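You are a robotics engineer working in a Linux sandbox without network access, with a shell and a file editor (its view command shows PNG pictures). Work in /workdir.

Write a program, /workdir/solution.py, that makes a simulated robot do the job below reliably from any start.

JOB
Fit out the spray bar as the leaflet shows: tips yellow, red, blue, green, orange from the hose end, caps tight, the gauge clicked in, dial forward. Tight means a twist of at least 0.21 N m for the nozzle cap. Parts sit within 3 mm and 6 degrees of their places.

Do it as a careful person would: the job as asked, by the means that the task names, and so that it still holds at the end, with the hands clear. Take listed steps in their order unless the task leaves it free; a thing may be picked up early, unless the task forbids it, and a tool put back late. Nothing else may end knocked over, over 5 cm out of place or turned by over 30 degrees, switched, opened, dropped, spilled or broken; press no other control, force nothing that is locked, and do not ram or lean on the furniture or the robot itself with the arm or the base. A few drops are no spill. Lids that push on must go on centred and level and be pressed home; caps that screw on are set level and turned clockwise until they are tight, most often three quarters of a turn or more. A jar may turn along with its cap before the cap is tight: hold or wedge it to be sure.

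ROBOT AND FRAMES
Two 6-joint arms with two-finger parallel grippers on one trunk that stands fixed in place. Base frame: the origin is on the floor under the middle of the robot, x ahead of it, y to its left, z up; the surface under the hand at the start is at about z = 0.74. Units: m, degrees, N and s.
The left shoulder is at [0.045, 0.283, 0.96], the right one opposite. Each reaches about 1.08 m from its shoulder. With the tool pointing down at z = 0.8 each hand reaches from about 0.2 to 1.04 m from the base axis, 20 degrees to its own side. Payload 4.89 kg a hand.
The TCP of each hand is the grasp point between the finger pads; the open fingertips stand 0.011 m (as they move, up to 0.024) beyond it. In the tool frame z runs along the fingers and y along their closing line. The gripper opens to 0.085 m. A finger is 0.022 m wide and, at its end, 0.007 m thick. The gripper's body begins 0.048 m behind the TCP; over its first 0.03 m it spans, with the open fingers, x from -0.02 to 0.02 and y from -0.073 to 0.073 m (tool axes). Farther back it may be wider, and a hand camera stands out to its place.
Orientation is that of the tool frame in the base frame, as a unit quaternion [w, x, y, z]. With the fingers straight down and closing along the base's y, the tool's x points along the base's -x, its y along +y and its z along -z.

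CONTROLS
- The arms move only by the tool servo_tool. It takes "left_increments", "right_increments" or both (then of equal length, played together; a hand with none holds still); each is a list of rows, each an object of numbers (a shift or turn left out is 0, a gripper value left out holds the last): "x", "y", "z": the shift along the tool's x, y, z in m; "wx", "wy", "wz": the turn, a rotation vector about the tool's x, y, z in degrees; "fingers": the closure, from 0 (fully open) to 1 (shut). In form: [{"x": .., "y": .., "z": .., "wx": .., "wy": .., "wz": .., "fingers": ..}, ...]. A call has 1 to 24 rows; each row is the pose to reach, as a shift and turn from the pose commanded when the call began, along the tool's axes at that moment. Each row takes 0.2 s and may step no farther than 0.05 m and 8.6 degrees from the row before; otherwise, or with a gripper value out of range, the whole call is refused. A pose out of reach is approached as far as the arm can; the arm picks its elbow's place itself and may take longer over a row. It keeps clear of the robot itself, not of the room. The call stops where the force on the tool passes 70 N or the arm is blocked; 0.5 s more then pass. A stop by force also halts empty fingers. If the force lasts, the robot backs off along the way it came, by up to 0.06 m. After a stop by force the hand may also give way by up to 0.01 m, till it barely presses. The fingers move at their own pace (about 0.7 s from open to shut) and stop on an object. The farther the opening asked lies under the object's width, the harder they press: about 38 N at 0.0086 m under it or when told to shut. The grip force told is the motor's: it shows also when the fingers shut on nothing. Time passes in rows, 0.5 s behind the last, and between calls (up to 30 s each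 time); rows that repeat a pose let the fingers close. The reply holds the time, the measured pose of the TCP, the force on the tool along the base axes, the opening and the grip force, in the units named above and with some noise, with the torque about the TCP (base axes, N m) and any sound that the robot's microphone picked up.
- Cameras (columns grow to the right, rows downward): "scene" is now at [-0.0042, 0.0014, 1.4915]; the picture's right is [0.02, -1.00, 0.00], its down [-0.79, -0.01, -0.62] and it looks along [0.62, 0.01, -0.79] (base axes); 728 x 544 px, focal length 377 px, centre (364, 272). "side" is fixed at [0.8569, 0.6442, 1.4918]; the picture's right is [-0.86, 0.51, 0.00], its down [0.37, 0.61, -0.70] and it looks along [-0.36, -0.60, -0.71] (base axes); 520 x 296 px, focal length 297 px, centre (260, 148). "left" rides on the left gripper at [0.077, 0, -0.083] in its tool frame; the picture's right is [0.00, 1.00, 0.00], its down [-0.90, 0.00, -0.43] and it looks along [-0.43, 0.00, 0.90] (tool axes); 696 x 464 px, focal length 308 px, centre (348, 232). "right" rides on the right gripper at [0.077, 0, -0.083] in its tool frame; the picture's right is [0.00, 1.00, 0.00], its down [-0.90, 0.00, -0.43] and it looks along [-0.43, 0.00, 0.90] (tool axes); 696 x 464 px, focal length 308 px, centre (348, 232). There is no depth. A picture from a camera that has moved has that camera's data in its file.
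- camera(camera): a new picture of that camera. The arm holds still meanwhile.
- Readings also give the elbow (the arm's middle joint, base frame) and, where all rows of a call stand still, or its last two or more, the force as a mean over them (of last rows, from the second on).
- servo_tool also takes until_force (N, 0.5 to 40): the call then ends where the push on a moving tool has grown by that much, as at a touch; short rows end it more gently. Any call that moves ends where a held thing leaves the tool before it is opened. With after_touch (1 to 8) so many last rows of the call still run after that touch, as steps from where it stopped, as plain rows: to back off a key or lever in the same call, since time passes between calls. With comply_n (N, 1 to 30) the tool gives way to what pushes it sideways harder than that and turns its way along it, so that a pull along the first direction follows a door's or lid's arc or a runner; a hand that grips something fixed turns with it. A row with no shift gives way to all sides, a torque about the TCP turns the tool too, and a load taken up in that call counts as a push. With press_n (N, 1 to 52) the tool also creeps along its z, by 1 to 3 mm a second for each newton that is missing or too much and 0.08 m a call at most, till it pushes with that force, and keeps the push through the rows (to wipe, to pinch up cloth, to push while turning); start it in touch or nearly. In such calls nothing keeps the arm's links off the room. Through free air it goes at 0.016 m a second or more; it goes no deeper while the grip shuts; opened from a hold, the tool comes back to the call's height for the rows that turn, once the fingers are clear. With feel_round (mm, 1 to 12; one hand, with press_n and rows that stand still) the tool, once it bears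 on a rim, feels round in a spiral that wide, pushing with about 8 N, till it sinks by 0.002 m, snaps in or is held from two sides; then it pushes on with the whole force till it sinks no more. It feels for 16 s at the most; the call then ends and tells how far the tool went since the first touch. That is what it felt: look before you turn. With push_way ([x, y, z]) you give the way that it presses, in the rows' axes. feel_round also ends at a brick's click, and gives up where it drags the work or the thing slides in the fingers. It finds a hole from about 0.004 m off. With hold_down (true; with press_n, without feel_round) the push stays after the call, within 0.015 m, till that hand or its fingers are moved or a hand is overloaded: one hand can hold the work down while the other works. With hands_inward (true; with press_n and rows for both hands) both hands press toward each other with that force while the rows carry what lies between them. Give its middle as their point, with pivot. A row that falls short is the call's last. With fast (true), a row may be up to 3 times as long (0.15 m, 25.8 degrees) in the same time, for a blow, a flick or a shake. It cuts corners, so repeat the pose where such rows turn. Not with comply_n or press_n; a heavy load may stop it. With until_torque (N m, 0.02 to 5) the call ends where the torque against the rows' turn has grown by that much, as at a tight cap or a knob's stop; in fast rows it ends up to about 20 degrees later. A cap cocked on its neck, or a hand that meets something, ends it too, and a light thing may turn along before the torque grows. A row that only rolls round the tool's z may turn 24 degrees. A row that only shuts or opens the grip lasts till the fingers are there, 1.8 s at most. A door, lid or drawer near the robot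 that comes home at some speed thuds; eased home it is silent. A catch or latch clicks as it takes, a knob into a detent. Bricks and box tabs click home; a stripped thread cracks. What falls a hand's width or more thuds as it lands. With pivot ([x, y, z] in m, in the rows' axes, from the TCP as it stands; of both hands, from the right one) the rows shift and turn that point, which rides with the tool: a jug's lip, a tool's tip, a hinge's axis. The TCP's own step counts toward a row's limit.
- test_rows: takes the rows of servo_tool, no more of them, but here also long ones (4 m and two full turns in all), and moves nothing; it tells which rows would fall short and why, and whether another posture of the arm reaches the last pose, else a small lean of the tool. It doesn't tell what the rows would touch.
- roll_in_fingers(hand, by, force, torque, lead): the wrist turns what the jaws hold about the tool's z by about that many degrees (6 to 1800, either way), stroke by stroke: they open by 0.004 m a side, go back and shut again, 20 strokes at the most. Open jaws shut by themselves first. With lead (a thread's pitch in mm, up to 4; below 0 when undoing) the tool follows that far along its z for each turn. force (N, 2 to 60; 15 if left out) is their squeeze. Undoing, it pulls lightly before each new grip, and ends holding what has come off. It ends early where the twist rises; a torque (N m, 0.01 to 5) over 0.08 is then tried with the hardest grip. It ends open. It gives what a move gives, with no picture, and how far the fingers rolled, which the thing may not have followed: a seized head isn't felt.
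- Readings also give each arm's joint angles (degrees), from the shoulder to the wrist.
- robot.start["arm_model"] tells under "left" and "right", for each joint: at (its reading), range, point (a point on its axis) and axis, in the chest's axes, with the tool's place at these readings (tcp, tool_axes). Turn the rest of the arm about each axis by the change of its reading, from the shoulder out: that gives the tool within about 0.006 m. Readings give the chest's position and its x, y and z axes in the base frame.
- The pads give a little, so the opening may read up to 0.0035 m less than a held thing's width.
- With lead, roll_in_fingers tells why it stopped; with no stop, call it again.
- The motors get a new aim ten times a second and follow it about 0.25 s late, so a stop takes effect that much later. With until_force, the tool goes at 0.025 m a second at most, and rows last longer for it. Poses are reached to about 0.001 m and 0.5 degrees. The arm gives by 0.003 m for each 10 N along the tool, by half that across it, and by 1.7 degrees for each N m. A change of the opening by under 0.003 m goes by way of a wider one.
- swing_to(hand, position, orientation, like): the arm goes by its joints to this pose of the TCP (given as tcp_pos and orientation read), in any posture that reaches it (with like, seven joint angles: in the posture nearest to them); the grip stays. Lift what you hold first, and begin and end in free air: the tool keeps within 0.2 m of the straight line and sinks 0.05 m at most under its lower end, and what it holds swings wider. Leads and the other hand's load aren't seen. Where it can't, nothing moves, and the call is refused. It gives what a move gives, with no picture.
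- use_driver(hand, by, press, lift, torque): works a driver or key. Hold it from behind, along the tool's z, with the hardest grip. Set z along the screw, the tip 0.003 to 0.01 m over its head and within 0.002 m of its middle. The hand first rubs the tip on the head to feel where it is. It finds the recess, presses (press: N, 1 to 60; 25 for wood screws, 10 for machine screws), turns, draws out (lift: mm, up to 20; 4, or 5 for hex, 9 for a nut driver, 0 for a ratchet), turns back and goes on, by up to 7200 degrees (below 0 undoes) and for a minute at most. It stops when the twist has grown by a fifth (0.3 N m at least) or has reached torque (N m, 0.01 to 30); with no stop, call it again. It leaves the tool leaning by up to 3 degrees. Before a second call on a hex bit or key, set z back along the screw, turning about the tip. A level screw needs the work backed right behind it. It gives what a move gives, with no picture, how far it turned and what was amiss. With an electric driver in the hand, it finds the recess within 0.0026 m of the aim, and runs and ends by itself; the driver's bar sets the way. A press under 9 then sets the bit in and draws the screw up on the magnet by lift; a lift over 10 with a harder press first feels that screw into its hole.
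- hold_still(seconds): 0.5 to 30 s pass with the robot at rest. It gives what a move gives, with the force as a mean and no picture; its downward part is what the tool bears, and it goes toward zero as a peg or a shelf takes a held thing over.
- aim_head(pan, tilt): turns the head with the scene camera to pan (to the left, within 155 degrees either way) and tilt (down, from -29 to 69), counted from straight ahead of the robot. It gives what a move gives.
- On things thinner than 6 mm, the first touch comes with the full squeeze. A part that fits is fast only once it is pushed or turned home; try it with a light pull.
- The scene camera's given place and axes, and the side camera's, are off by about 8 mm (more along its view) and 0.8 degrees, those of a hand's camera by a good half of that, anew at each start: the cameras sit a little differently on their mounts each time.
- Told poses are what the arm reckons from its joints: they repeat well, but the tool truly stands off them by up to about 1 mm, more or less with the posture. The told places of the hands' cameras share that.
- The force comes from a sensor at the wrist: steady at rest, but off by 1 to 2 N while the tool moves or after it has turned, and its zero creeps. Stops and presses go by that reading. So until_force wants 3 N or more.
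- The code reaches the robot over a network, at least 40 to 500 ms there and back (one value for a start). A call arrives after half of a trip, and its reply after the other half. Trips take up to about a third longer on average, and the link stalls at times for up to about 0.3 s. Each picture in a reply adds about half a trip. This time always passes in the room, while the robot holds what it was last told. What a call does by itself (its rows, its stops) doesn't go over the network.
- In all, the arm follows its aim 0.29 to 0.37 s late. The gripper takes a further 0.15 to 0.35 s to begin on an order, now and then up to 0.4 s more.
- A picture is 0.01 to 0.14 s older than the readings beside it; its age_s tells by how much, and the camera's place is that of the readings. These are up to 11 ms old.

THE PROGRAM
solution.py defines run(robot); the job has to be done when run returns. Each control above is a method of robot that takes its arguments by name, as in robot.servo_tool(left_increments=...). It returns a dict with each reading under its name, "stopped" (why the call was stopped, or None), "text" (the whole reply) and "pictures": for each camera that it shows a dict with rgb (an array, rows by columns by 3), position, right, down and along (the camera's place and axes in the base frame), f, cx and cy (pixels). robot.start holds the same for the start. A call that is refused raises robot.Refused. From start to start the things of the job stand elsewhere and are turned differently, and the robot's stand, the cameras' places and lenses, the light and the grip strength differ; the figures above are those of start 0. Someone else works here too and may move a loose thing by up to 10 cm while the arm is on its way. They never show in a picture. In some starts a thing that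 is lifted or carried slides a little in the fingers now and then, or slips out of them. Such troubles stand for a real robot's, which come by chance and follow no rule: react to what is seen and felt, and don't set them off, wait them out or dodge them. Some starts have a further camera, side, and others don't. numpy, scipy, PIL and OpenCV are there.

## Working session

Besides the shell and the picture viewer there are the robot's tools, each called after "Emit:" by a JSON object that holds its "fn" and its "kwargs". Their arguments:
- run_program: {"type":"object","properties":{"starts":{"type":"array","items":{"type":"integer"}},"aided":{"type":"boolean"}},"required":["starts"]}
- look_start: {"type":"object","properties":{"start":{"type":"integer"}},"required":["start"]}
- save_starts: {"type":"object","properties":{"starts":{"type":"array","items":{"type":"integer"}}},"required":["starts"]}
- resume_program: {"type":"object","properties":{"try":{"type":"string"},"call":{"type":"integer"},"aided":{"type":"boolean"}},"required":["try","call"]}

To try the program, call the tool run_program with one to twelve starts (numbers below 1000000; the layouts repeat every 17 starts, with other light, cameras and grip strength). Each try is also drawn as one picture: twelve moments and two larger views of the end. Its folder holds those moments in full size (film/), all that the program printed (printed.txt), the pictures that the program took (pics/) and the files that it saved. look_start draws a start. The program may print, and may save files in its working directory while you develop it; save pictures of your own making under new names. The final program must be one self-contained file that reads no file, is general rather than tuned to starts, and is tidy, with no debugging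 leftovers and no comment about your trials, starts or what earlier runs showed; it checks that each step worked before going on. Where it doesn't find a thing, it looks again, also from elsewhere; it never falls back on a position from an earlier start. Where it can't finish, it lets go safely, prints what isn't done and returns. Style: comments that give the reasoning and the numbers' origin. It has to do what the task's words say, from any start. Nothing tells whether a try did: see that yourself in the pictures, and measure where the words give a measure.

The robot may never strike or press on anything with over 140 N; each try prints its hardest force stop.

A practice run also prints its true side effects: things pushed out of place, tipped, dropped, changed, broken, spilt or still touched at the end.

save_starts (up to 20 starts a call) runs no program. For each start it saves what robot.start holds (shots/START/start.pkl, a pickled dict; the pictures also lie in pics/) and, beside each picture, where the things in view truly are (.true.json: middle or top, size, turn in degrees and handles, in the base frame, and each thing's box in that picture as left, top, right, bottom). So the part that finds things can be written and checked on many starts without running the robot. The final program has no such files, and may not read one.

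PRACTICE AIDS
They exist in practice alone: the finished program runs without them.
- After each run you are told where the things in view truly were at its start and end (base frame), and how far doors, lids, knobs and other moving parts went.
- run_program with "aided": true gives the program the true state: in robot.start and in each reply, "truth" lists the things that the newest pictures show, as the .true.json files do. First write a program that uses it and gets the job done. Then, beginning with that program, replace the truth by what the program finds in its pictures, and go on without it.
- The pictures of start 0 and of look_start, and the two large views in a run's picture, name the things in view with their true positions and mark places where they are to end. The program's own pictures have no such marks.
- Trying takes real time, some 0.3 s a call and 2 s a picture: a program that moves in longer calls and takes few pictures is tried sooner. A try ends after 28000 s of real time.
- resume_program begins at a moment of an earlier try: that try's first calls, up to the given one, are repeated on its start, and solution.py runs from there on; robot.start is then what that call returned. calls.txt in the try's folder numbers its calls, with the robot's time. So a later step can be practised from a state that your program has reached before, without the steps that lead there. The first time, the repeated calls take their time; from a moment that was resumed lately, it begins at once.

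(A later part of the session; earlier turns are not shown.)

```bash
cd /workdir && sed -n 471,930p solution.py
```

```text
                (-black, [-0.152, -0.032, 0.032, 0.097], 0.035),
                (brass, [-0.188, -0.172, 0.24], 0.03), (brass, [COUPLER_X], 0.06)]
    shifts = np.arange(-0.021, 0.022, 0.003)
    best, bar = 2.2, None  # a perfect match scores 4
    for hose, far_end in itertools.permutations(ends, 2):
        if abs(np.linalg.norm(far_end - hose) - 0.395) > 0.04:
            continue
        middle = hose + 0.46 * (far_end - hose)
        tried = grid(middle[0] + shifts, middle[1] + shifts, [TABLE_Z],
                     bearing(far_end - hose) + np.arange(-5, 5.1, 0.5)).reshape(-1, 1, 4)
        score = sum(view.sample(image, tried[..., :3] + heading(tried[..., 3]) * np.array(xs)[:, None] + z * UP).mean(1)
                    for image, xs, z in evidence)
        if score.max() > best:
            best, found = score.max(), tried[score.argmax(), 0]
            bar = level_pose(found[:3], found[3])
    return bar


def find_row(view, bar, aside, up, yaw):
    """The bar's frame, moved by up to so many mm and degrees, that puts its necks on a view's blackest spots."""
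    necks = BORES[:len(NECK_X)]
    darkness = -cv2.GaussianBlur(np.log(view.grey + 0.03), (0, 0), 3 * MM / view.pixel_size(bar.out(necks[2])))
    shifts = np.arange(-aside, aside + 1, 2)
    tried = grid(shifts, shifts, np.arange(-up, up + 1, 4), np.arange(-yaw, yaw + 1)).reshape(len(shifts), -1, 4)
    origins, yaws = bar.p + tried[..., :3] * MM, bearing(bar.R[:, 0]) + tried[..., 3]
    score = sum(view.sample(darkness, origins + x * heading(yaws) + z * UP) for x, _, z in necks)
    best = np.unravel_index(score.argmax(), score.shape)
    return level_pose(origins[best], yaws[best])


def find_bores(view, bar):
    """Where the bores of the necks and the coupler appear in a view, as (number, pixel) pairs."""
    found = []
    for i, bore in enumerate(bar.out(BORES)):
        if view.shows(bore) and angle_between(view.pose.p - bore, UP) < 48:
            centre, radius, contrast = find_circle(view, view.grey, bore, BORE_RADIUS, 3.5 * MM)
            if contrast > 0.04 and abs(radius - BORE_RADIUS) < 0.6 * MM:
                found.append((i, view.project(centre)))
    return found


def find_pad_edges(views):
    """Points on the open pads' end edges (tool frame), where they appear, and the edges' normals there."""
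    view = views[0]
    # The fingers stay put in the picture while the background changes, so the median shows them cleanly.
    image = np.median([v.grey for v in views], axis=0).astype(np.float32)
    half, end = view.width / 2, fingertip(view.width)
    points, outward = [], []
    for side in (-1, 1):
        points += [[x, side * half, end] for x in np.linspace(-7, 7, 8) * MM]
        points += [[-11 * MM, side * half, end - z] for z in np.linspace(6, 34, 8) * MM]
        outward += [[0, -side * MM, 0]] * 16
    points = np.array(points)
    pixels = view.project(view.tool.out(points))
    along = unit(np.repeat(pixels[7::8] - pixels[::8], 8, axis=0))
    normals = along[:, ::-1] * [1, -1]
    normals *= np.sign(((view.project(view.tool.out(points + outward)) - pixels) * normals).sum(1, keepdims=True))
    steps = np.arange(-7, 7.1, 0.25)
    profile = cv2.remap(image, (pixels[:, None] + normals[:, None] * steps[:, None]).astype(np.float32),
                        None, cv2.INTER_CUBIC)
    slope = np.maximum(np.gradient(profile, axis=1), 0) ** 4 + 1e-15
    return points, pixels + normals * ((slope * steps).sum(1) / slope.sum(1))[:, None], normals


def calibrate(views, bar):
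    """Fit a hand camera's mount and the bar's frame together to views of the bar from several sides.

    Returns both and the median error in pixels, or None if too few bores were seen.
    """
    def errors(x, sightings, pads):
        mount, bores = mount_pose(x[:6]), level_pose(x[6:9] * MM, x[9]).out(BORES)
        bores[:, 2] += BORES[:, 0] * np.radians(x[10]) - 0.3 * MM  # the dark edge lies down the chamfer
        out = [view.project(bores[i], view.told @ mount) - pixel for view, i, pixel in sightings]
        if pads:
            points, pixels, normals = pads
            seen = views[0].project(views[0].tool.out(points), views[0].told @ mount)
            out.append(0.7 * ((seen - pixels) * normals).sum(axis=1))
        return np.concatenate(out + [x[:3] * 0.03, x[3:6] * 0.3, (x[8:9] - TABLE_Z / MM) * 0.1, x[10:] * 2])

    bar = find_row(views[0], bar, 48, 28, 6)
    bar.p[2] = TABLE_Z
    x = np.r_[np.zeros(6), bar.p / MM, bearing(bar.R[:, 0]), 0]
    for search, with_pads in (((24, 28, 2), False), ((6, 4, 1), False), ((0, 0, 0), True)):
        sightings = [(view, i, pixel) for view in views
                     for i, pixel in find_bores(view, find_row(view, bar, *search))]
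        if len(sightings) < 2 * len(views):
            return None
        pads = find_pad_edges(views) if with_pads else None
        for scale in (5, 0.5):
            x = least_squares(errors, x, loss="cauchy", f_scale=scale, args=(sightings, pads)).x
        bar = level_pose(x[6:9] * MM, x[9])
        for view in views:
            view.pose = view.told @ mount_pose(x[:6])
    return x[:6], bar, float(np.median(np.abs(errors(x, sightings, None))))


# ---------------------------------------------------------------------------- finding loose parts

class Patch:
    """A square cut out of a view round a point and brought to a given size of pixel."""

    def __init__(self, view, point, pixel, size):
        self.view, self.size, self.zoom = view, size, view.pixel_size(point) / pixel
        self.origin = (size - 1) / 2 - self.zoom * view.project(point)

    def cut(self, image):
        return cv2.warpAffine(image, np.c_[np.eye(2) * self.zoom, self.origin], (self.size, self.size))

    def project(self, points):
        return self.view.project(points) * self.zoom + self.origin

    def draw(self, kind, pose):
        """The part as its colour maps should show it, drawn three times too large for smooth edges."""
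        image = np.zeros((3 * self.size, 3 * self.size, len(kind.colours)), np.float32)
        eye = pose.into(self.view.pose.p)
        for drum in sorted(kind.drums, key=lambda d: -np.sum((d.ends.mean(0) - eye) ** 2)):
            rims = np.round((3 * self.project(pose.out(drum.rims)) + 1) * 16).astype(np.int32)
            rise = abs(drum.axis @ pose.R[2])
            if not drum.flat:
                lit = rims
                if drum.mirror:
                    cv2.fillConvexPoly(image, cv2.convexHull(rims.reshape(-1, 2)), 0, shift=4)
                    lit = rims[:, mirrors_roof(drum.spokes, eye - drum.ends[0], pose.R[2])]
                if lit.size:
                    cv2.fillConvexPoly(image, cv2.convexHull(lit.reshape(-1, 2)), drum.shade(0.7 - 0.7 * rise), shift=4)
            for end, normal in enumerate((-drum.axis, drum.axis)):
                if (eye - drum.ends[end]) @ normal > 0 and (end or not drum.flat):
                    lit = not drum.mirror or mirrors_roof(normal, eye - drum.ends[end], pose.R[2])
                    cv2.fillConvexPoly(image, rims[end], drum.shade(rise) if lit else 0, shift=4)
        return cv2.resize(image, (self.size,) * 2, interpolation=cv2.INTER_AREA).reshape(self.size, self.size, -1)


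def mirrors_roof(normals, to_eye, up):
    facing = normals @ unit(to_eye)
    return (facing > 0) & (2 * facing * (normals @ up) - unit(to_eye) @ up > 0.05)


def detail(image):
    """An image less its blurred self, so that even expanses of a colour count for nothing."""
    return (cv2.GaussianBlur(image, (0, 0), 0.8) - 0.85 * cv2.GaussianBlur(image, (0, 0), 3.5)).reshape(image.shape)


def match_poses(sights, kind, poses, shifts):
    """The pose, moved by one of the shifts, whose drawings explain the colours in all sights best.

    A sight is a view with a mask of its usable pixels. Returns the thing and how much it explains.
    """
    pixel, size = kind.reach / 15, 44
    middle = np.mean([pose.out(kind.middle) for pose in poses], axis=0)
    cuts = []
    for view, usable in sights:
        patch = Patch(view, middle, pixel, size)
        moves = np.round(patch.project(middle + shifts) - (size - 1) / 2).astype(int)
        border = np.abs(moves).max()
        wide = Patch(view, middle, pixel, size + 2 * border)
        usable = wide.cut(usable)[..., None]
        seen = detail(colour_maps(wide.cut(view.rgb), kind.colours) * usable) * usable
        cuts.append((patch, seen, usable, tuple((moves + border).T[::-1])))
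    best = (-np.inf,)
    for pose in poses:
        drawn = [detail(patch.draw(kind, pose)) for patch, *_ in cuts]
        shared = sum(cv2.matchTemplate(seen, d, cv2.TM_CCORR)[at] for d, (_, seen, _, at) in zip(drawn, cuts))
        shown = sum(cv2.matchTemplate(usable, (d * d).sum(2), cv2.TM_CCORR)[at]
                    for d, (_, _, usable, at) in zip(drawn, cuts))
        # A pose that is mostly hidden must not win by the little that shows.
        explained = shared / np.sqrt(np.maximum(shown, 0.35 * sum(np.sum(d * d) for d in drawn)) + 1e-6)
        i = explained.argmax()
        if explained[i] > best[0]:
            best = explained[i], pose, i, drawn
    explained, pose, i, drawn = best
    there = 1e-6
    for d, (_, seen, _, (rows, columns)) in zip(drawn, cuts):
        near = np.abs(d).sum(2) > 0.04
        there += np.sum(seen[rows[i]:, columns[i]:][:size, :size][near] ** 2) + 0.04 * np.sum(d * d)
    return Thing(kind, pose.shifted(shifts[i]), explained / np.sqrt(there)), explained * pixel


def outline(view, kind, pose):
    """The points on a part's edges that a view shows (part frame), and the edges' normals in the picture."""
    eye, points, tangents = pose.into(view.pose.p), [], []
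    for drum in kind.drums:
        for rim in drum.rims[int(drum.flat):]:
            points.append(rim)
            tangents.append(np.cross(drum.axis, drum.spokes))
        across = np.cross(drum.axis, eye - drum.ends[0])
        count = int(drum.length / 1.5 / MM)
        if count > 1 and np.linalg.norm(across) > 1.5 * drum.radius:
            sine = drum.radius / np.linalg.norm(across)
            for side in (-1, 1):
                spoke = side * np.sqrt(1 - sine ** 2) * unit(across) + sine * np.cross(unit(across), drum.axis)
                points.append(np.linspace(*drum.ends, count + 2)[1:-1] + drum.radius * spoke)
                tangents.append(np.tile(drum.axis, (count, 1)))
    points, tangents = np.concatenate(points), np.concatenate(tangents)
    shown = view.sample(view.open, pose.out(points)[None])[0] > 0.99
    rays = points[:, None] + unit(eye - points)[:, None] * np.geomspace(0.5, 45, 20)[:, None] * MM
    for drum in kind.drums:
        shown &= ~drum.contains(rays, 0.1 * MM).any(axis=1)
    points, tangents = points[shown], tangents[shown]
    along = view.project(pose.out(points + 0.1 * MM * tangents)) - view.project(pose.out(points))
    return points, unit(along + 1e-9)[:, ::-1] * [1, -1]


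def find_edges(view, pixels, normals, search):
    """How far along each normal the nearest strong change of colour lies, and how sure that is (0 to 1)."""
    steps = np.arange(-search - 1.5, search + 1.51, 0.25)
    profile = view.tones(pixels[:, None] + normals[:, None] * steps[:, None], cv2.INTER_CUBIC)
    slope, steps = np.linalg.norm(profile[:, 6:] - profile[:, :-6], axis=2), steps[3:-3]
    peak = (slope[:, 1:-1] >= slope[:, 2:]) & (slope[:, 1:-1] >= slope[:, :-2])
    slope, steps = slope[:, 1:-1] * peak, steps[1:-1]
    best = (slope * np.exp(-0.7 * (steps / search) ** 2)).argmax(axis=1)
    return steps[best], ramp(slope[np.arange(len(best)), best] - 1.5 * view.grain, 0.02, 0.16)


def edge_scores(view, kind, pose, shifts):
    """For each shift of a part, how well its edges then lie on changes of colour in a view (0 to 1)."""
    points, normals = outline(view, kind, pose)
    if not len(points):
        return np.zeros(len(shifts))
    pixels = view.project(pose.out(points) + shifts[:, None])
    contrast = np.linalg.norm(view.tones(pixels + normals) - view.tones(pixels - normals), axis=2)
    return np.tanh(contrast / 0.4).sum(axis=1) / (len(points) + 10)


def fit_edges(views, kind, pose, doubt, axes=np.eye(3)):
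    """Refine a pose till the part's edges lie on those in the views; also returns the share that does.

    The doubt tells how far the pose may be off, in mm along the given axes and in degrees about them.
    """
    middle, doubt = pose.out(kind.middle), np.array(doubt, float)

    def moved(x):
        R = turn(axes @ x[3:]) @ pose.R
        return Pose(middle + axes @ x[:3] * MM - R @ kind.middle, R)

    x = np.zeros(6)
    for search in (3, 3, 2, 2, 1.5, 1.5):
        slopes, gaps, sure = [np.zeros((0, 6))], [[]], [[]]
        for view in views:
            points, normals = outline(view, kind, moved(x))
            if len(points):
                pixels = view.project(moved(x).out(points))
                gap, weight = find_edges(view, pixels, normals, search)
                slopes.append(np.transpose([((view.project(moved(x + step).out(points)) - pixels) * normals).sum(1)
                                            for step in np.eye(6)]))
                gaps.append(gap)
                sure.append(weight)
        slopes, gaps, sure = map(np.concatenate, (slopes, gaps, sure))
        # Neighbouring points err together, so each counts as a measure with an error of 2 pixels.
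        weight = sure / (1 + (3 * gaps / search) ** 2) / 2 ** 2
        x += np.linalg.solve(slopes.T * weight @ slopes + np.diag(doubt ** -2),
                             slopes.T @ (weight * gaps) - x / doubt ** 2)
    return moved(x), float(np.sum(sure * (np.abs(gaps) < 1.1)) / (len(gaps) + 10))


LEAST_MATCH, SURE_MATCH = 0.5, 0.66  # parts mostly match by more than the latter, gleams and shadows by less
SUPPORTS = np.array([0, 5, 12, 17.5]) * MM  # the table, the bar's plate, a holder, a cap
LEANING = [turn([0, 0, yaw]) @ turn([0, tilt, 0]) for tilt in (20, 42, 64, 120, 140, 160) for yaw in range(0, 360, 24)]
SCAN_STEP = 3 * MM
SCAN_HEIGHTS = np.array([8, 13, 20, 28, 38, 62]) * MM
SCAN_COLOURS = ["wood"] + [kind.colours[0] for kind in KINDS]


def scan(sights, ground):
    """How strongly the sights agree on each colour at several heights over a grid of ground points.

    Also returns how many of the sights see each of those places.
    """
    total = np.zeros((len(SCAN_HEIGHTS), *ground.shape[:2], len(SCAN_COLOURS) + 1), np.float32)
    for view, usable in sights:
        usable = cv2.pyrDown(usable)[..., None]
        maps = cv2.GaussianBlur(np.dstack([colour_maps(cv2.pyrDown(view.rgb), SCAN_COLOURS) * usable, usable]),
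                                (0, 0), 1.8)
        maps[..., :-1] = np.sqrt(maps[..., :-1] * maps[..., -1:])  # the root favours agreement over strength
        for level, height in zip(total, SCAN_HEIGHTS):
            level += cv2.remap(maps, (view.project(ground + height * UP) / 2).astype(np.float32), None,
                               cv2.INTER_LINEAR)
    return total[..., :-1] / np.maximum(total[..., -1:], 2), total[..., -1]


def best_sights(sights, point, count=4):
    """A few of the sights that show a point from near by and from different sides."""
    def worth(view):
        spread = min([angle_between(view.pose.p - point, other.pose.p - point) for other, _ in chosen] + [25])
        return (spread + 10) * unit(view.pose.p - point)[2] / np.linalg.norm(view.pose.p - point)

    around = point + heading(np.arange(0, 360, 45.0))[None] * 8 * MM
    left, chosen = [sight for sight in sights if sight[0].sample(sight[1], around).mean() > 0.55], []
    while left and len(chosen) < count:
        chosen.append(left.pop(int(np.argmax([worth(view) for view, _ in left]))))
    return chosen


def match_resting(sights, kind, spot, attitudes=None):
    """The best match of a part that lies still near a spot, on the table or on something low."""
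    aside = np.linspace(-0.93, 0.93, 29) * kind.reach
    raised = np.arange(10, 15, 2) if kind in SOCKETS else np.arange(-2, 13 if kind is GAUGE else 23, 2)
    return match_poses(sights, kind, [kind.resting(R, spot) for R in attitudes or kind.attitudes(15)],
                       grid(aside, aside, raised * MM).reshape(-1, 3))


def faced_right(views, pose):
    """A gauge's pose, turned about if its dial is on the other face.

    A dial in the shade is as dim as the back. But the dial's hub is darker than the rest of it by a tone of
    0.2 or more, and the back's middle by 0.04 at most.
    """
    votes, steps = 0, np.linspace(-8, 8, 17) * MM
    for view in views:
        facing = unit(pose.into(view.pose.p) - 47 * MM * UP)[1]
        face = pose.out(grid(steps, [11 * MM * np.sign(facing)], 47 * MM + steps)[:, 0])
        if abs(facing) > 0.25 and view.sample(view.open, face).min() > 0.99:
            tones = view.tones(view.project(face)).mean(axis=2)
            votes += facing * np.clip(np.median(tones) - tones[5:-5, 5:-5].min() - 0.1, -0.1, 0.1)
    return pose @ level_pose([0, 0, 0], 180 * (votes > 0))


def identify(sights, kind, spot, on_wood=False, attitudes=None):
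    """The thing near a spot that shows a kind's colour, judged half by its colours and half by its edges."""
    thing, explained = match_resting(sights, kind, spot, attitudes)
    if kind is STRAINER and on_wood:
        socket, rival = max((match_resting(sights, socket, spot) for socket in SOCKETS), key=lambda m: m[1])
        sunk = (thing.pose.R[2, 2] > 0.9 and thing.pose.p[2] < spot[2] + 6 * MM
                and apart(thing.middle, socket.middle) < 5 * MM)  # it would be standing inside the wood
        thing = socket if sunk or rival > 0.85 * explained else thing
    views = [view for view, _ in sights]
    pose, share = fit_edges(views, thing.kind, thing.pose, (3, 3, 3, 4, 4, 15))
    if kind is GAUGE:  # on so large a part, half a step of the attitudes is beyond one fit's grasp
        pose, share = fit_edges(views, kind, faced_right(views, pose), (3, 3, 3, 3, 3, 15))
    # A part that is all but in one of its rests is truly in it, and so with the height that it rests on.
    pose = thing.kind.squared(pose)
    rest = min(thing.kind.rests, key=lambda R: angle_between(R[2], pose.R[2]))
    if angle_between(rest[2], pose.R[2]) < 5.5:
        raised = pose.out(thing.kind.hull)[:, 2].min() - spot[2]
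        support = SUPPORTS[np.abs(SUPPORTS - raised).argmin()]
        known = raised < 0 or abs(raised - support) < 2.5 * MM
        under = np.r_[pose.out(thing.kind.middle)[:2], spot[2] + (support if known else raised)]
        pose = thing.kind.resting(pose.R @ turn(turn_between(rest[2], pose.R[2])), under)
        pose = thing.kind.squared(fit_edges(views, thing.kind, pose, (3, 3, 0.1 if known else 3, 0.1, 0.1, 15))[0])
    return Thing(thing.kind, pose, (thing.match + share) / 2)


def find_things(sights, ground, strength, wood, missing, sought):
    """All parts and sockets that the sights show; each one found is blotted out of their masks.

    A weak match counts only for the kinds that are missing. The kind that is sought is also tried in the
    attitudes in which it may lean on something.
    """
    things = []
    for kind in [GAUGE, *TIPS, CAP, STRAINER]:
        volume = strength[..., SCAN_COLOURS.index(kind.colours[0])][:None if kind is GAUGE else -1]
        if kind is GAUGE:
            volume = np.array([cv2.GaussianBlur(level, (0, 0), 2.5) for level in volume])
        flat = volume.max(axis=0)
        # What runs on along the bar for longer than any part, as its plate does, is taken away.
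        flat = cv2.morphologyEx(flat, cv2.MORPH_TOPHAT, np.ones((int(3.5 * kind.reach / SCAN_STEP) | 1, 1)))
        span = int(0.4 * kind.reach / SCAN_STEP) * 2 + 1
        peaks = np.argwhere((flat > 0.2) & (flat == cv2.dilate(flat, np.ones((span, span)))))
        for i, j in sorted(peaks, key=lambda peak: -flat[tuple(peak)])[:(9 * kind.count - 4) * (1 + (kind is sought))]:
            for _ in range(2):  # the first match may be a neighbour that touches this part
                near = best_sights(sights, ground[i, j] + SCAN_HEIGHTS[volume[:, i, j].argmax()] * UP)
                thing = identify(near, kind, ground[i, j], wood[i, j]) if len(near) > 1 else None
                if thing and thing.kind is sought and 0.3 < thing.match < 0.65:
                    leaning = identify(near, kind, ground[i, j], wood[i, j], LEANING)
                    thing = leaning if leaning.match > max(thing.match, LEAST_MATCH) + 0.06 else thing
                if thing is None or thing.match < LEAST_MATCH:
                    break
                better = sum(other.kind is kind and other.match > thing.match for other in things)
                if thing.kind is kind and thing.match < SURE_MATCH and better >= missing[kind]:
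                    break
                things.append(thing)
                for view, usable in sights:
                    for solid in thing.solids():
                        view.blot(usable, solid, 1)
    return things


def find_near(views, kind, pose, shifts, doubt, axes=np.eye(3)):
    """A pose, moved by the shift that puts the part's edges on those in the views and refined within a doubt.

    Small shifts are slightly favoured. Also returns the share of the edges that was found.
    """
    scores = np.mean([edge_scores(view, kind, pose, shifts) for view in views], axis=0)
    scores -= 0.008 * np.linalg.norm(shifts, axis=1) / MM
    return fit_edges(views, kind, pose.shifted(shifts[scores.argmax()]), doubt, axes)


def level_shifts(reach):
    steps = np.arange(-reach, reach + 0.1 * MM, 0.5 * MM)
    return grid(steps, steps, [0]).reshape(-1, 3)


# ------------------------------------------------------------------------------ what is on the table

def find_leaflet(views, guess):
    """The leaflet's frame, from where paper borders on the table along its lower edge and its sides."""
    edge = [[x, 0, 0] for x in np.linspace(-0.19, 0.19, 10)]
    inward = [LEAFLET_SLOPE] * 10
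    for side, up in itertools.product((-1, 1), np.linspace(0.03, 0.2, 5)):
        edge.append([0.21 * side, 0, 0] + up * LEAFLET_SLOPE)
        inward.append([-side, 0, 0])
    edge, inward = np.array(edge) + 5 * MM * UP, np.array(inward)
    papers = [cv2.blur(colour_maps(view.rgb, ["steel"]), (3, 3)) for view in views]
    found = guess
    for reach, step, yaws in ((0.3, 16 * MM, range(-20, 21, 4)), (15 * MM, 5 * MM, range(-3, 4)),
                              (6 * MM, 2 * MM, (-1, -0.5, 0, 0.5, 1))):
        steps = np.arange(-reach, reach + MM, step)
        tried = grid(steps, steps, [0], yaws).reshape(-1, 4)
        poses = level_pose(found.p + tried[:, :3], bearing(found.R[:, 0]) + tried[:, 3])
        inner, outer = (poses.out(edge + side * step * inward) for side in (1, -1))
        scores = sum((view.sample(paper, inner) - view.sample(paper, outer))
                     * view.sample(view.open, inner) * view.sample(view.open, outer)
                     for view, paper in zip(views, papers)).sum(axis=1)
        found = poses[(scores - 5 * apart(poses.p, guess.p)).argmax()]
    return found


class Table:
    """The bar and the places filled on it, the leaflet, the wooden holders and the loose parts, as last seen."""

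    def __init__(self, bar):
        self.bar, self.leaflet, self.things, self.filled = bar, bar @ Pose([0, 0.2, 0]), [], []
        along, across = np.arange(-0.59, 0.69, SCAN_STEP), np.arange(-0.375, 0.375, SCAN_STEP)
        self.ground = bar.out(grid(along, across, [0]))[:, :, 0]
        self.wood = np.zeros(self.ground.shape[:2], np.uint8)
        self.astray = {}  # the places whose parts have gone astray, and where each was last

    def reckon_from(self, bar):
        """Shift everything to where another arm, which sees the bar a few mm elsewhere, will find it."""
        shift, self.bar = bar.p - self.bar.p, bar
        self.ground, self.leaflet = self.ground + shift, self.leaflet.shifted(shift)
        for thing in self.things:
            thing.pose = thing.pose.shifted(shift)

    def fixed_solids(self):
        return ([self.bar.out(solid) for solid in BAR_SOLIDS]
                + [solid for place in self.filled for solid in Thing(place.kind, self.bar @ place.home).solids()])

    def holds(self, points, margin=0.005):
        """Whether points lie over the table's top, which measures 1.3 by 0.8 m round the bar."""
        local = self.bar.into(points)
        return (np.abs(local[..., 0] - 0.05) < 0.65 - margin) & (np.abs(local[..., 1]) < 0.39 - margin)

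    def holders(self):
        """Where the ground is covered by wood, sockets included."""
        return cv2.morphologyEx(self.wood, cv2.MORPH_CLOSE, disc(5))

    def wanted(self, kind):
        return sum(place.kind is kind and place not in self.filled for place in PLACES)

    def loose(self, kind):
        """The loose parts of a kind; if more were seen than there can be, those that matched best."""
        things = [thing for thing in self.things if thing.kind is kind]
        return sorted(things, key=lambda thing: -thing.match)[:self.wanted(kind)]

    def sights(self, views):
        sights = [(view, view.open.copy()) for view in views]
        for view, usable in sights:
            for solid in self.fixed_solids() + [self.leaflet.out(LEAFLET)]:
                view.blot(usable, solid, 2)
        return sights
```

```bash
cd /workdir && sed -n 931,1380p solution.py
```

```text
    def update(self, views, sought, centre=None, radius=np.inf):
        """Replace what is known round a centre, or everywhere, by what the views show of it."""
        def inside(points):
            return apart(points, self.bar.p if centre is None else centre) < radius

        def stays(thing):
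            near = [view for view, _ in best_sights(sights, thing.middle)] if inside(thing.middle) else []
            return len(near) < 2 or fit_edges(near, thing.kind, thing.pose, np.ones(6))[1] > LEAST_MATCH

        if centre is None:
            self.leaflet = find_leaflet(views, self.leaflet)
        rows, columns = np.nonzero(inside(self.ground))
        if not len(rows):
            return
        window = np.s_[max(rows.min() - 8, 0):rows.max() + 9, max(columns.min() - 8, 0):columns.max() + 9]
        ground, sights = self.ground[window], self.sights(views)
        kept = list(filter(stays, self.things))
        strength, witnesses = scan(sights, ground)
        seen = inside(ground) & (witnesses[1] > 1.8)
        self.wood[window][seen] = cv2.morphologyEx((strength[1, ..., 0] > 0.68).astype(np.uint8), cv2.MORPH_OPEN,
                                                   np.ones((3, 3)))[seen]
        missing = {kind: self.wanted(kind) - sum(thing.kind is kind and not inside(thing.middle) for thing in kept)
                   for kind in KINDS}
        found = [thing for thing in find_things(sights, ground, strength, self.holders()[window], missing, sought)
                 if self.holds(thing.middle)]
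        # A thing that is seen again takes the place of the old one, unless it is now seen much less well.
        self.things = []
        for thing in sorted(found + kept, key=lambda thing: 0.15 * (thing in kept) - thing.match):
            if all(np.linalg.norm(thing.middle - other.middle) > 9 * MM for other in self.things):
                self.things.append(thing)
        self.things = [thing for thing in self.things
                       if thing.kind in SOCKETS or thing.match > SURE_MATCH or thing in self.loose(thing.kind)]


# The cost of a grip for which the fingers must feel their way into the 2 mm by which things are drawn too large.
SQUEEZE = 40


class Relief:
    """The height of all that is on the table but one thing, on a grid of 1 mm in the base frame."""

    CORNER, CELLS = np.array([0.1, -1.0]), (1100, 2000)

    def __init__(self, table, without=None):
        self.table, floor = table, table.bar.p[2]
        heights = np.full(self.CELLS, floor, np.float32)
        heights[self.cells(table.ground[table.holders() > 0])] = floor + 12 * MM
        heights = cv2.dilate(heights, disc(2))
        solids = table.fixed_solids() + [table.bar.out(PLATE)]
        solids += [solid for thing in table.things if thing is not without for solid in thing.solids()]
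        # The leaflet, a light card, is drawn as a staircase that stands up to 8 mm proud of it.
        solids += [table.leaflet.out(box([-220, 220], [y - min(2 + y / 3, 8), 165], [14 + 1.73 * y]))
                   for y in range(0, 151, 5)]
        for solid in sorted(solids, key=lambda points: points[:, 2].max()):
            outline = cv2.convexHull(np.stack(self.cells(solid)[::-1], axis=-1))
            cv2.fillConvexPoly(heights, outline, float(max(solid[:, 2].max(), floor)))
        self.grown = {-2: cv2.erode(heights, disc(2))}  # the heights, spread sideways by so many mm
        for before, margin in itertools.pairwise((0, 1, 3, 6, 11)):
            heights = self.grown[margin] = cv2.dilate(heights, disc(margin - before))
        self.grown[70] = np.kron(cv2.dilate(heights[5::10, 5::10], disc(6)), np.ones((10, 10), np.float32))

    def cells(self, points):
        index = np.clip((points[..., :2] - self.CORNER) / MM + 0.5, 0, np.array(self.CELLS) - 1).astype(np.int32)
        return index[..., 0], index[..., 1]

    def headroom(self, points, margin):
        """How far the lowest of some points is above whatever lies within a margin (mm) beside it."""
        return (points[..., 2] - self.grown[margin][self.cells(points)]).min(axis=-1)

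    def crowding(self, tool, widths, joints):
        """The cost of how near the hand, at one or several poses, and the wrist's joints come to things."""
        fingers, rest = (tool.out(points) for points in hand_skins(*np.round(widths, 4)))
        cost = barred((self.headroom(fingers, -2) < 0.7 * MM) | (self.headroom(rest, 3) < 3 * MM)
                      | (self.headroom(joints, 70) < 68 * MM))  # the joints' housings are 58 mm in radius
        for points, beside, above, price in ((fingers, 1, 0.7, SQUEEZE), (fingers, 3, 0, 1.8), (fingers, 6, 0, 0.8),
                                             (fingers, 11, 0, 0.4), (rest, 6, 6, 4), (rest, 11, 6, 1)):
            cost = cost + price * (self.headroom(points, beside) < above * MM)
        return cost

    def free_spot(self, near, allowed):
        """A spot of the allowed ground with up to 9 cm of bare table round it, near a point if there is a choice."""
        ground = self.table.ground
        bare = (self.grown[3][self.cells(ground)] < ground[..., 2] + 3 * MM) & self.table.holds(ground, 0.05)
        room = cv2.distanceTransform(bare.astype(np.uint8), cv2.DIST_L2, 5) * SCAN_STEP
        cost = 0.1 * apart(ground, near) - np.minimum(room, 0.09) + barred(~allowed)
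        return np.r_[ground.reshape(-1, 3)[cost.argmin(), :2], self.table.bar.p[2]]


# -------------------------------------------------------------------------------------------- arms

class Setback(Exception):
    """A step has not gone as it should."""


# The arm's links as its model gives them: upper arm, forearm, the wrist's two offsets, wrist to TCP.
UPPER_ARM, FOREARM, WRIST_ASIDE, WRIST_ON, HAND_LENGTH = 0.425, 0.392, 0.127, 0.1, 0.242
POINTING_DOWN, POINTING_LEVEL = [0, -10, 0, 125, 115, 90, 0], [0, -10, 0, 125, 25, -90, 0]  # angles of the joints
ROW_SHIFT, ROW_TURN = 0.045, 8.0  # a little under what one row may step
SETTLED = 0.65 * MM  # the arm comes to rest on a grid of 1 mm


class Arm:
    """One arm: its readings, its kinematics and its moves.

    The wrist is mostly in the posture in which it starts. To point the tool level and forward it is flipped
    to its other posture, because a joint would otherwise hang 0.1 m under the tool and meet the table.
    """

    def __init__(self, robot, side):
        self.robot, self.side, self.sign = robot, side, 1 if side == "left" else -1
        self.base = np.array(robot.start["chest position"]) + robot.start["arm_model"][side]["point"][0]
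        self.mount, self.bar = np.zeros(6), None  # the camera's mount, and the bar as this arm reckons
        self.offsets = []  # of the tool as the pictures tell it from the tool as the readings tell it
        self.load, self.pinch = None, None  # the part held, with its pose in the tool frame, and the opening on it
        self.sounds = []
        self.read(robot.start)

    def read(self, reply):
        w, x, y, z = reply[self.side + "_orientation"]
        self.reading = Pose(reply[self.side + "_tcp_pos"], Rotation.from_quat([x, y, z, w]).as_matrix())
        self.width, self.joints = reply[self.side + "_width"], reply[self.side + "_joint angles"]
        self.flipped = self.joints[5] < 0
        self.sounds += [str(reply["heard"])] if reply.get("heard") else []
        if self.load and self.width < 4 * MM:
            raise Setback(f"the {self.load.kind.name} has slipped out of the fingers")
        return reply

    @property
    def pose(self):
        return self.reading.shifted(np.median(self.offsets, axis=0) if self.offsets else 0)

    def posture(self, tool, flipped=False):
        """For one or several poses of the tool: a cost of the posture, the last joint's angle, the wrist's joints."""
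        along = tool.R[..., 2]
        last = tool.p - HAND_LENGTH * along
        aside = np.degrees(np.arcsin(np.minimum(1, WRIST_ASIDE / apart(last, self.base))))
        out = heading(bearing(last - self.base) + self.sign * aside)
        left = np.cross(UP, out)
        link = unit(np.cross(along, left) + 1e-9) * (-1 if flipped else 1)
        middle = last - WRIST_ON * link
        first = middle + self.sign * WRIST_ASIDE * left
        far, high = np.sum((first - self.base) * out, -1), first[..., 2] - self.base[2]
        cosine = (far ** 2 + high ** 2 - UPPER_ARM ** 2 - FOREARM ** 2) / (2 * UPPER_ARM * FOREARM)
        elbow = np.arccos(np.clip(cosine, -1, 1))
        shoulder = np.arctan2(far, high) - np.arctan2(FOREARM * np.sin(elbow), UPPER_ARM + FOREARM * np.cos(elbow))
        nod = np.degrees(shoulder + elbow + np.arctan2(link[..., 2], np.sum(link * out, -1)))
        roll = np.degrees(np.arctan2(np.sum(link * tool.R[..., 1], -1), -np.sum(link * tool.R[..., 0], -1)))
        # The joints keep some degrees inside their ranges, and the elbow and the wrist off their dead points.
        cost = barred((np.abs(np.degrees(elbow) - 86) > 68) | (far < 0.1) | (np.abs(wrap(nod - 103)) > 152)
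                      | (np.abs(angle_between(along, left) - 90) > 68) | (np.abs(roll) > 167))
        return (cost + 0.3 * (roll / 180) ** 2 + ramp(np.degrees(elbow), 45, 15), roll,
                np.stack([first, middle, last], axis=-2))

    def reaches(self, points):
        """Whether the tool, pointing down, reaches points of the table with ease."""
        return np.abs(apart(points, self.base) - 0.6) < 0.2

    def within_reach(self, tool):
        """A pose, drawn in or pushed out from the arm's base as little as will bring it within reach."""
        steps = np.array(sorted(np.arange(-0.9, 0.3, 0.005), key=abs))
        tried = tool.shifted(np.outer(steps, heading(bearing(tool.p - self.base))))
        return tried[np.isfinite(self.posture(tried, self.flipped)[0]).argmax()]

    def rolled(self, tool, roll):
        """One or several poses, turned about the tool's z so that the last joint has a given angle."""
        return tool @ level_pose([0, 0, 0], roll - self.posture(tool, self.flipped)[1])

    def line(self, start, goal, step=ROW_SHIFT, turn_step=ROW_TURN):
        """Poses a row apart along a straight line, with the last joint turning evenly within its range."""
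        ends = [np.r_[tool.p, turn_between(-UP, tool.R[:, 2]), self.posture(tool, self.flipped)[1]]
                for tool in (start, goal)]
        for count in range(int(np.linalg.norm(goal.p - start.p) / step) + 1, 400):
            x = np.linspace(*ends, count + 1)
            poses = self.rolled(Pose(x[:, :3], tool_axes(0, x[:, 3:6])), x[:, 6])
            if np.linalg.norm(turn_vector((poses[:-1].inverse() @ poses[1:]).R), axis=1).max() <= turn_step:
                return poses[1:]
        raise Setback(f"the {self.side} wrist would pass its dead point")

    def servo(self, rows, **options):
        return self.read(self.robot.servo_tool(**{self.side + "_increments": rows}, **options))

    def follow(self, poses, **options):
        steps = self.pose.inverse() @ poses
        return self.servo([dict(zip(("x", "y", "z", "wx", "wy", "wz"), row))
                           for row in np.c_[steps.p, turn_vector(steps.R)].tolist()], **options)

    def go(self, goal, step=ROW_SHIFT, **options):
        """Move along a straight line till the goal or a stop; returns the last reply."""
        turn_step, most = ROW_TURN, 22  # so many rows turn by less than the half turn that a row can tell
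        if not options and not self.load and np.linalg.norm(turn_vector(self.pose.R.T @ goal.R)) > 40:
            turn_step, most, options = 2 * ROW_TURN, 11, {"fast": True}  # an empty hand may turn briskly
        for _ in range(12):
            poses = self.line(self.pose, goal, step, turn_step)
            reply = self.follow(poses[:most], **options)
            if reply["stopped"] or len(poses.p) <= most:
                break
        return reply

    def move(self, goal, within=4 * MM):
        """Move through free air, and correct the move if it ends off the goal."""
        for _ in range(3):
            stopped = self.go(goal)["stopped"]
            if stopped:
                raise Setback(f"the {self.side} arm was stopped: {stopped}")
            if np.abs(self.pose.p - goal.p).max() < within:
                break
        if np.linalg.norm(self.pose.p - goal.p) > 8 * MM:
            raise Setback(f"the {self.side} arm fell short of a pose")

    def feel(self, goal, step=MM, force=5):
        """Move slowly till the goal or a touch; returns whether it touched."""
        for _ in range(3):
            if self.go(goal, step, until_force=force)["stopped"]:
                return True
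            if np.abs(self.pose.p - goal.p).max() < SETTLED:
                break
        return False

    def travel(self, goal, relief):
        """Move up, across and down, high enough for the hand and its load to clear everything."""
        body = np.concatenate([*hand_skins(round(self.width, 3)), *(self.load.solids() if self.load else [])])
        lower, upper = sorted((self.pose.p[2], goal.p[2]))
        for height in np.arange(lower, max(upper, TABLE_Z + 0.4) + 0.02, 0.015):
            ends = [self.within_reach(tool.shifted(max(0, height - tool.p[2]) * UP)) for tool in (self.pose, goal)]
            across = self.line(*ends, 15 * MM)
            if (relief.headroom(np.r_[ends[0].out(body)[None], across.out(body)], 11).min() > 12 * MM
                    and relief.headroom(self.posture(across, self.flipped)[2], 70).min() > 75 * MM
                    and across.out(body)[..., 2].min() > TABLE_Z + 0.085):  # over any part that may have been moved
                break
        else:
            raise Setback(f"the {self.side} arm has no free way")
        for tool in ends:
            if apart(self.pose.p, goal.p) + np.abs(self.pose.R - goal.R).max() > 0.012:
                if np.linalg.norm(tool.p - self.pose.p) + np.abs(tool.R - self.pose.R).max() > 0.003:
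                    self.move(tool)
        if np.linalg.norm(goal.p - self.pose.p) > 3 * MM:
            self.move(goal)

    def hover(self, tool, relief):
        """Travel to a pose to look from, or as near to it as the reach and the things there allow."""
        for rise in np.arange(0, 0.25, 0.015):
            goal = self.within_reach(tool.shifted(rise * UP))
            joints = self.posture(goal, self.flipped)[2]
            if relief.crowding(goal.shifted(-0.015 * UP), [self.width, FULL_OPENING], joints) == 0:
                break
        self.travel(goal, relief)

    def tool_at(self, joints):
        """The tool's pose at given angles of the joints, from the robot's own model of the arm."""
        start = self.robot.start
        model = start["arm_model"][self.side]
        pose = Pose(start["chest position"], np.transpose(start["chest axes"]))
        for point, axis, at, angle in zip(model["point"], model["axis"], model["at"], joints):
            pose = pose @ Pose(point, turn(np.multiply(axis, angle - at))) @ Pose(point).inverse()
        return pose @ Pose(model["tcp"], np.transpose(model["tool_axes"]))

    def flip(self, flipped, relief):
        """Bring the wrist into one of its two postures, by turning two of its joints evenly before the shoulder."""
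        if flipped == self.flipped:
            return
        joints = np.linspace(POINTING_DOWN, POINTING_LEVEL, 34)[::1 if flipped else -1]
        path = stacked([self.tool_at(angles) for angles in joints])
        self.travel(path[0], relief)
        load, self.load = self.load, None  # a part that slips out is missed only when the wrist is over
        for _ in range(6):
            done = np.abs(joints[:, 5] - self.joints[5]).argmin() + 1
            if done < len(joints):
                self.follow(path[done:done + 11])
        self.load = load
        if flipped != self.flipped:
            raise Setback(f"the {self.side} wrist did not swing over")

    def grip(self, width):
        return self.servo([{"fingers": float(np.clip(1 - width / FULL_OPENING, 0, 1))}])

    def look(self):
        reply = self.robot.camera(camera=self.side)
        view = View(reply["pictures"][self.side], self.mount, self.width)
        self.offsets.append(view.tool.p - self.reading.p)
        return view


# ------------------------------------------------------------------------------------ choosing grips

class Grip:
    """A way to hold a part: the tool's pose in the part's frame, the point between the pads, the width there."""

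    def __init__(self, kind, tool, point, width, cost):
        self.tool, self.point, self.width, self.cost = tool, point, width, cost
        span = min(2 * np.abs(tool.into(kind.hull)[:, 1]).max(), width + 7 * MM)
        # Openings with their costs: a roomy one, a tight one, and one that only clears the part at the pinch.
        self.openings = (span + 10 * MM, 0), (span + 4.5 * MM, 0.7), (width + 4 * MM, 1.5)


def pinches_of(kind):
    """Where the pads can bear on a part.

    Each pinch is told by the point between the pads, the width there and the depths to which the pads may pass
    that point (all in mm), by the turns that take the part's y to the closing line and its z against the
    tool's, and by a cost.
    """
    def pitched(closing, pitches=range(0, 360, 6), sides=(0, 180)):
        return [closing @ turn([0, pitch, 0]) @ turn([0, 0, side]) for pitch in pitches for side in sides]

    def endwise(slant, cost):
        """From end to end, or from corner to corner, which friction holds within some 15 degrees."""
        along = kind.hull @ turn([slant, 0, 0])[:, 1] / MM
        ends = [kind.hull[np.abs(along - end) < 0.01].mean(axis=0) / MM for end in (along.min(), along.max())]
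        pitches = [90] if slant == 90 else [-102, -90, -78, 78, 90, 102]
        return np.mean(ends, axis=0), np.ptp(along), (5, 3), pitched(turn([slant, 0, 0]), pitches), cost

    across = pitched(np.eye(3), sides=[0])
    if kind is GAUGE:  # by its faces, or by its rim
        return [(47 * UP, 22, (10, 3), pitched(np.eye(3)), 0)] + [
            (47 * UP, 50, (8, 5, 2), pitched(turn([0, slant, 0]) @ turn([0, 0, 90])), 1.5 + abs(slant) / 30)
            for slant in range(-45, 46, 15)]
    if kind is STRAINER:  # by its flange, or by its mesh
        return [(27 * UP, 18, (6, 4.5), across, 0), (12 * UP, 10.8, (5, 3.5), across, 0.5),
                endwise(90, 1), endwise(76, 2), endwise(63, 1.5), endwise(50, 2)]
    if kind is CAP:
        return [(10 * UP, 31, (6.5, 4), across, 0), (6 * UP, 31, (5,), across, 1.5), endwise(90, 1)]
    return [(16 * UP, 11.8, (5.5, 4, 2.7), across, 0), (5.2 * UP, 18, (6, 4), across, 1.5),  # a tip's body, its flange
            endwise(90, 2), endwise(49, 2.5)]


@functools.cache
def grips_of(kind):
    """All ways to hold a kind of part, with costs that favour a deep hold in the middle of the pads."""
    grips = []
    for point, width, depths, turns, cost in pinches_of(kind):
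        tip = fingertip(width * MM) / MM
        # The pads must miss, by 1.5 mm, whatever of the part is wider than the pinch.
        pads = grid(np.arange(-12.5, 13), [-width / 2 - 0.5, width / 2 + 0.5], tip + np.arange(1.5, -38, -1.5)) * MM
        for R, (rank, depth), aside in itertools.product(turns, enumerate(depths), (0, -4, 4, -8, 8)):
            tool = Pose(point * MM, R @ TOOL_DOWN) @ Pose([-aside * MM, 0, (depth - tip) * MM])
            if not any(drum.contains(tool.out(pads), 0).any() for drum in kind.drums):
                price = cost + 0.4 * rank ** 2 + 0.3 * (aside / 4) ** 4
                grips.append(Grip(kind, tool, point * MM, width * MM, price))
    return grips


def way_out(tool):
    """The steepest direction in which open fingers can leave a part without brushing it."""
    return unit(UP - tool.R[2, 1] * tool.R[:, 1])


class Stance:
    """How the hand stands to take a part or to let it go."""

    def __init__(self, cost, tool, opening, flipped, part):
        self.cost, self.tool, self.opening, self.flipped, self.part = cost, tool, opening, flipped, part


class Stances:
    """The hand's stances for every grip of a kind of part at each of some poses of it."""

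    def __init__(self, arm, kind, poses, costs, flipped=False, steepest_pinch=22):
        self.arm, self.poses, self.flipped, self.grips = arm, poses, flipped, grips_of(kind)
        self.tools = poses[None] @ stacked([grip.tool for grip in self.grips])[:, None]
        lean = angle_between(self.tools.R[..., 2], -UP)
        # A part that lies free would be knocked over or scooped by pads that close on a slope.
        slope = np.abs(angle_between(self.tools.R[..., 1], UP) - 90)
        self.costs = costs + 3 * (slope / steepest_pinch) ** 2 + barred(slope > steepest_pinch)
        if flipped:
            self.costs += 2.5 + ((lean - 85) / 20) ** 2 + barred(np.abs(lean - 80) > 13)
        else:
            self.costs += (lean / 36) ** 2 + barred(lean > 65)
        able = np.isfinite(self.costs)
        for rise in (0, 0.06):
            self.costs[able] += arm.posture(self.tools[able].shifted(rise * UP), flipped)[0] / 2

    def best(self, index, relief, openings):
        """The cheapest stance for one of the grips with its first few openings, counting what is in the way."""
        able, grip = np.isfinite(self.costs[index]), self.grips[index]
        tools = self.tools[index][able]
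        joints = self.arm.posture(tools, self.flipped)[2]
        costs = self.costs[index][able] + [relief.crowding(tools, (grip.width, opening), joints) + price
                                           for opening, price in grip.openings[:openings]]
        i, j = np.unravel_index(costs.argmin(), costs.shape)
        return Stance(costs[i, j], tools[j], grip.openings[i][0], self.flipped, self.poses[able][j])


DETOUR = 8  # the cost of setting a part down and picking it up again


class Plan:
    """A grip with the stances in which a thing is taken and let go; the place is None if it is only set down."""

    def __init__(self, arm, grip, take, leave, place):
        self.arm, self.grip, self.take, self.leave, self.place = arm, grip, take, leave, place
        self.cost = grip.cost + take.cost + leave.cost + (0 if place else DETOUR)


def spun(kind, poses, costs, step=10):
    """Poses with their costs, each repeated for every spin about the part's axis that leaves the part alike."""
    spins = [level_pose([0, 0, 0], yaw) for yaw in (range(0, 360, step) if kind.round else [0])]
    return stacked([pose @ spin for pose in poses for spin in spins]), np.repeat(costs, len(spins))


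def cheapest_plan(arm, thing, relief, endings, place):
    """Obstacles only add to a cost, so grips are tried in the order of their costs without them."""
    takes = Stances(arm, thing.kind, *spun(thing.kind, [thing.pose], [0.0], 10 if thing.pose.R[2, 2] > 0.8 else 5))
    for tool in thing.tried:  # what has failed once is likely to fail again
        likeness = np.abs(takes.tools.R[..., 1] @ tool.R[:, 1]) * (takes.tools.R[..., 2] @ tool.R[:, 2])
        takes.costs += 2 * ramp(likeness, 0.9, 1)
    least = np.array([grip.cost for grip in takes.grips]) + takes.costs.min(axis=1) + (0 if place else DETOUR)
    least = least + [leaves.costs.min(axis=1) for leaves in endings]
    best = None
    for ending, index in zip(*np.unravel_index(least.argsort(axis=None), least.shape)):
        if least[ending, index] >= (best.cost if best else np.inf):
            break
        take = takes.best(index, relief, 3)
        if np.isfinite(take.cost):
            plan = Plan(arm, takes.grips[index], take, endings[ending].best(index, relief, 2), place)
            if plan.cost < (best.cost if best else np.inf):
                best = plan
    return best


def plan_fitting(arm, thing, place, relief):
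    # A strainer is held by its flange, which ends flush with the neck, so it is let go a little high.
    drops = np.array([5.5, 8, 11, 14] if thing.kind is STRAINER else [0])
    goals = spun(thing.kind, [(arm.bar @ place.home).shifted(drop * MM * UP) for drop in drops], (drops / 11) ** 2)
    return cheapest_plan(arm, thing, relief,
                         [Stances(arm, thing.kind, *goals, flipped, 50) for flipped in (False, True)], place)


def plan_setting_down(arm, thing, spot, relief):
    """A plan to bring a thing to a free spot: upright if that can be done, else on its side or back, else anyhow."""
    kind, ends = thing.kind, []
    for R in kind.attitudes(90):
        pose = kind.resting(R, spot)
        if R[2, 2] > 0.99:
            ends.append((pose, 0.0))
        elif abs(R[2, 2]) < 0.3 and R[2, 1] < 0.5:  # slanting fingers may meet the table a few mm before the part does
            ends += [(pose.shifted(gap * MM * UP), 4 + gap / 2) for gap in (0, 2, 4)]
        elif apart(spot, thing.middle) > 0.03:
            ends.append((pose, 14.0))
    return cheapest_plan(arm, thing, relief, [Stances(arm, kind, *spun(kind, *zip(*ends)))], None)


# ---------------------------------------------------------------------------------- handling parts

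LEAST_SHARE = 0.35  # of a part's edges, 0.5 to 0.8 are found where it is there, and under 0.25 where it is not


def take(plan, thing, table):
    """Pick a thing up as planned, after a last look from just above it."""
    arm, stance, grip, kind = plan.arm, plan.take, plan.grip, thing.kind
```

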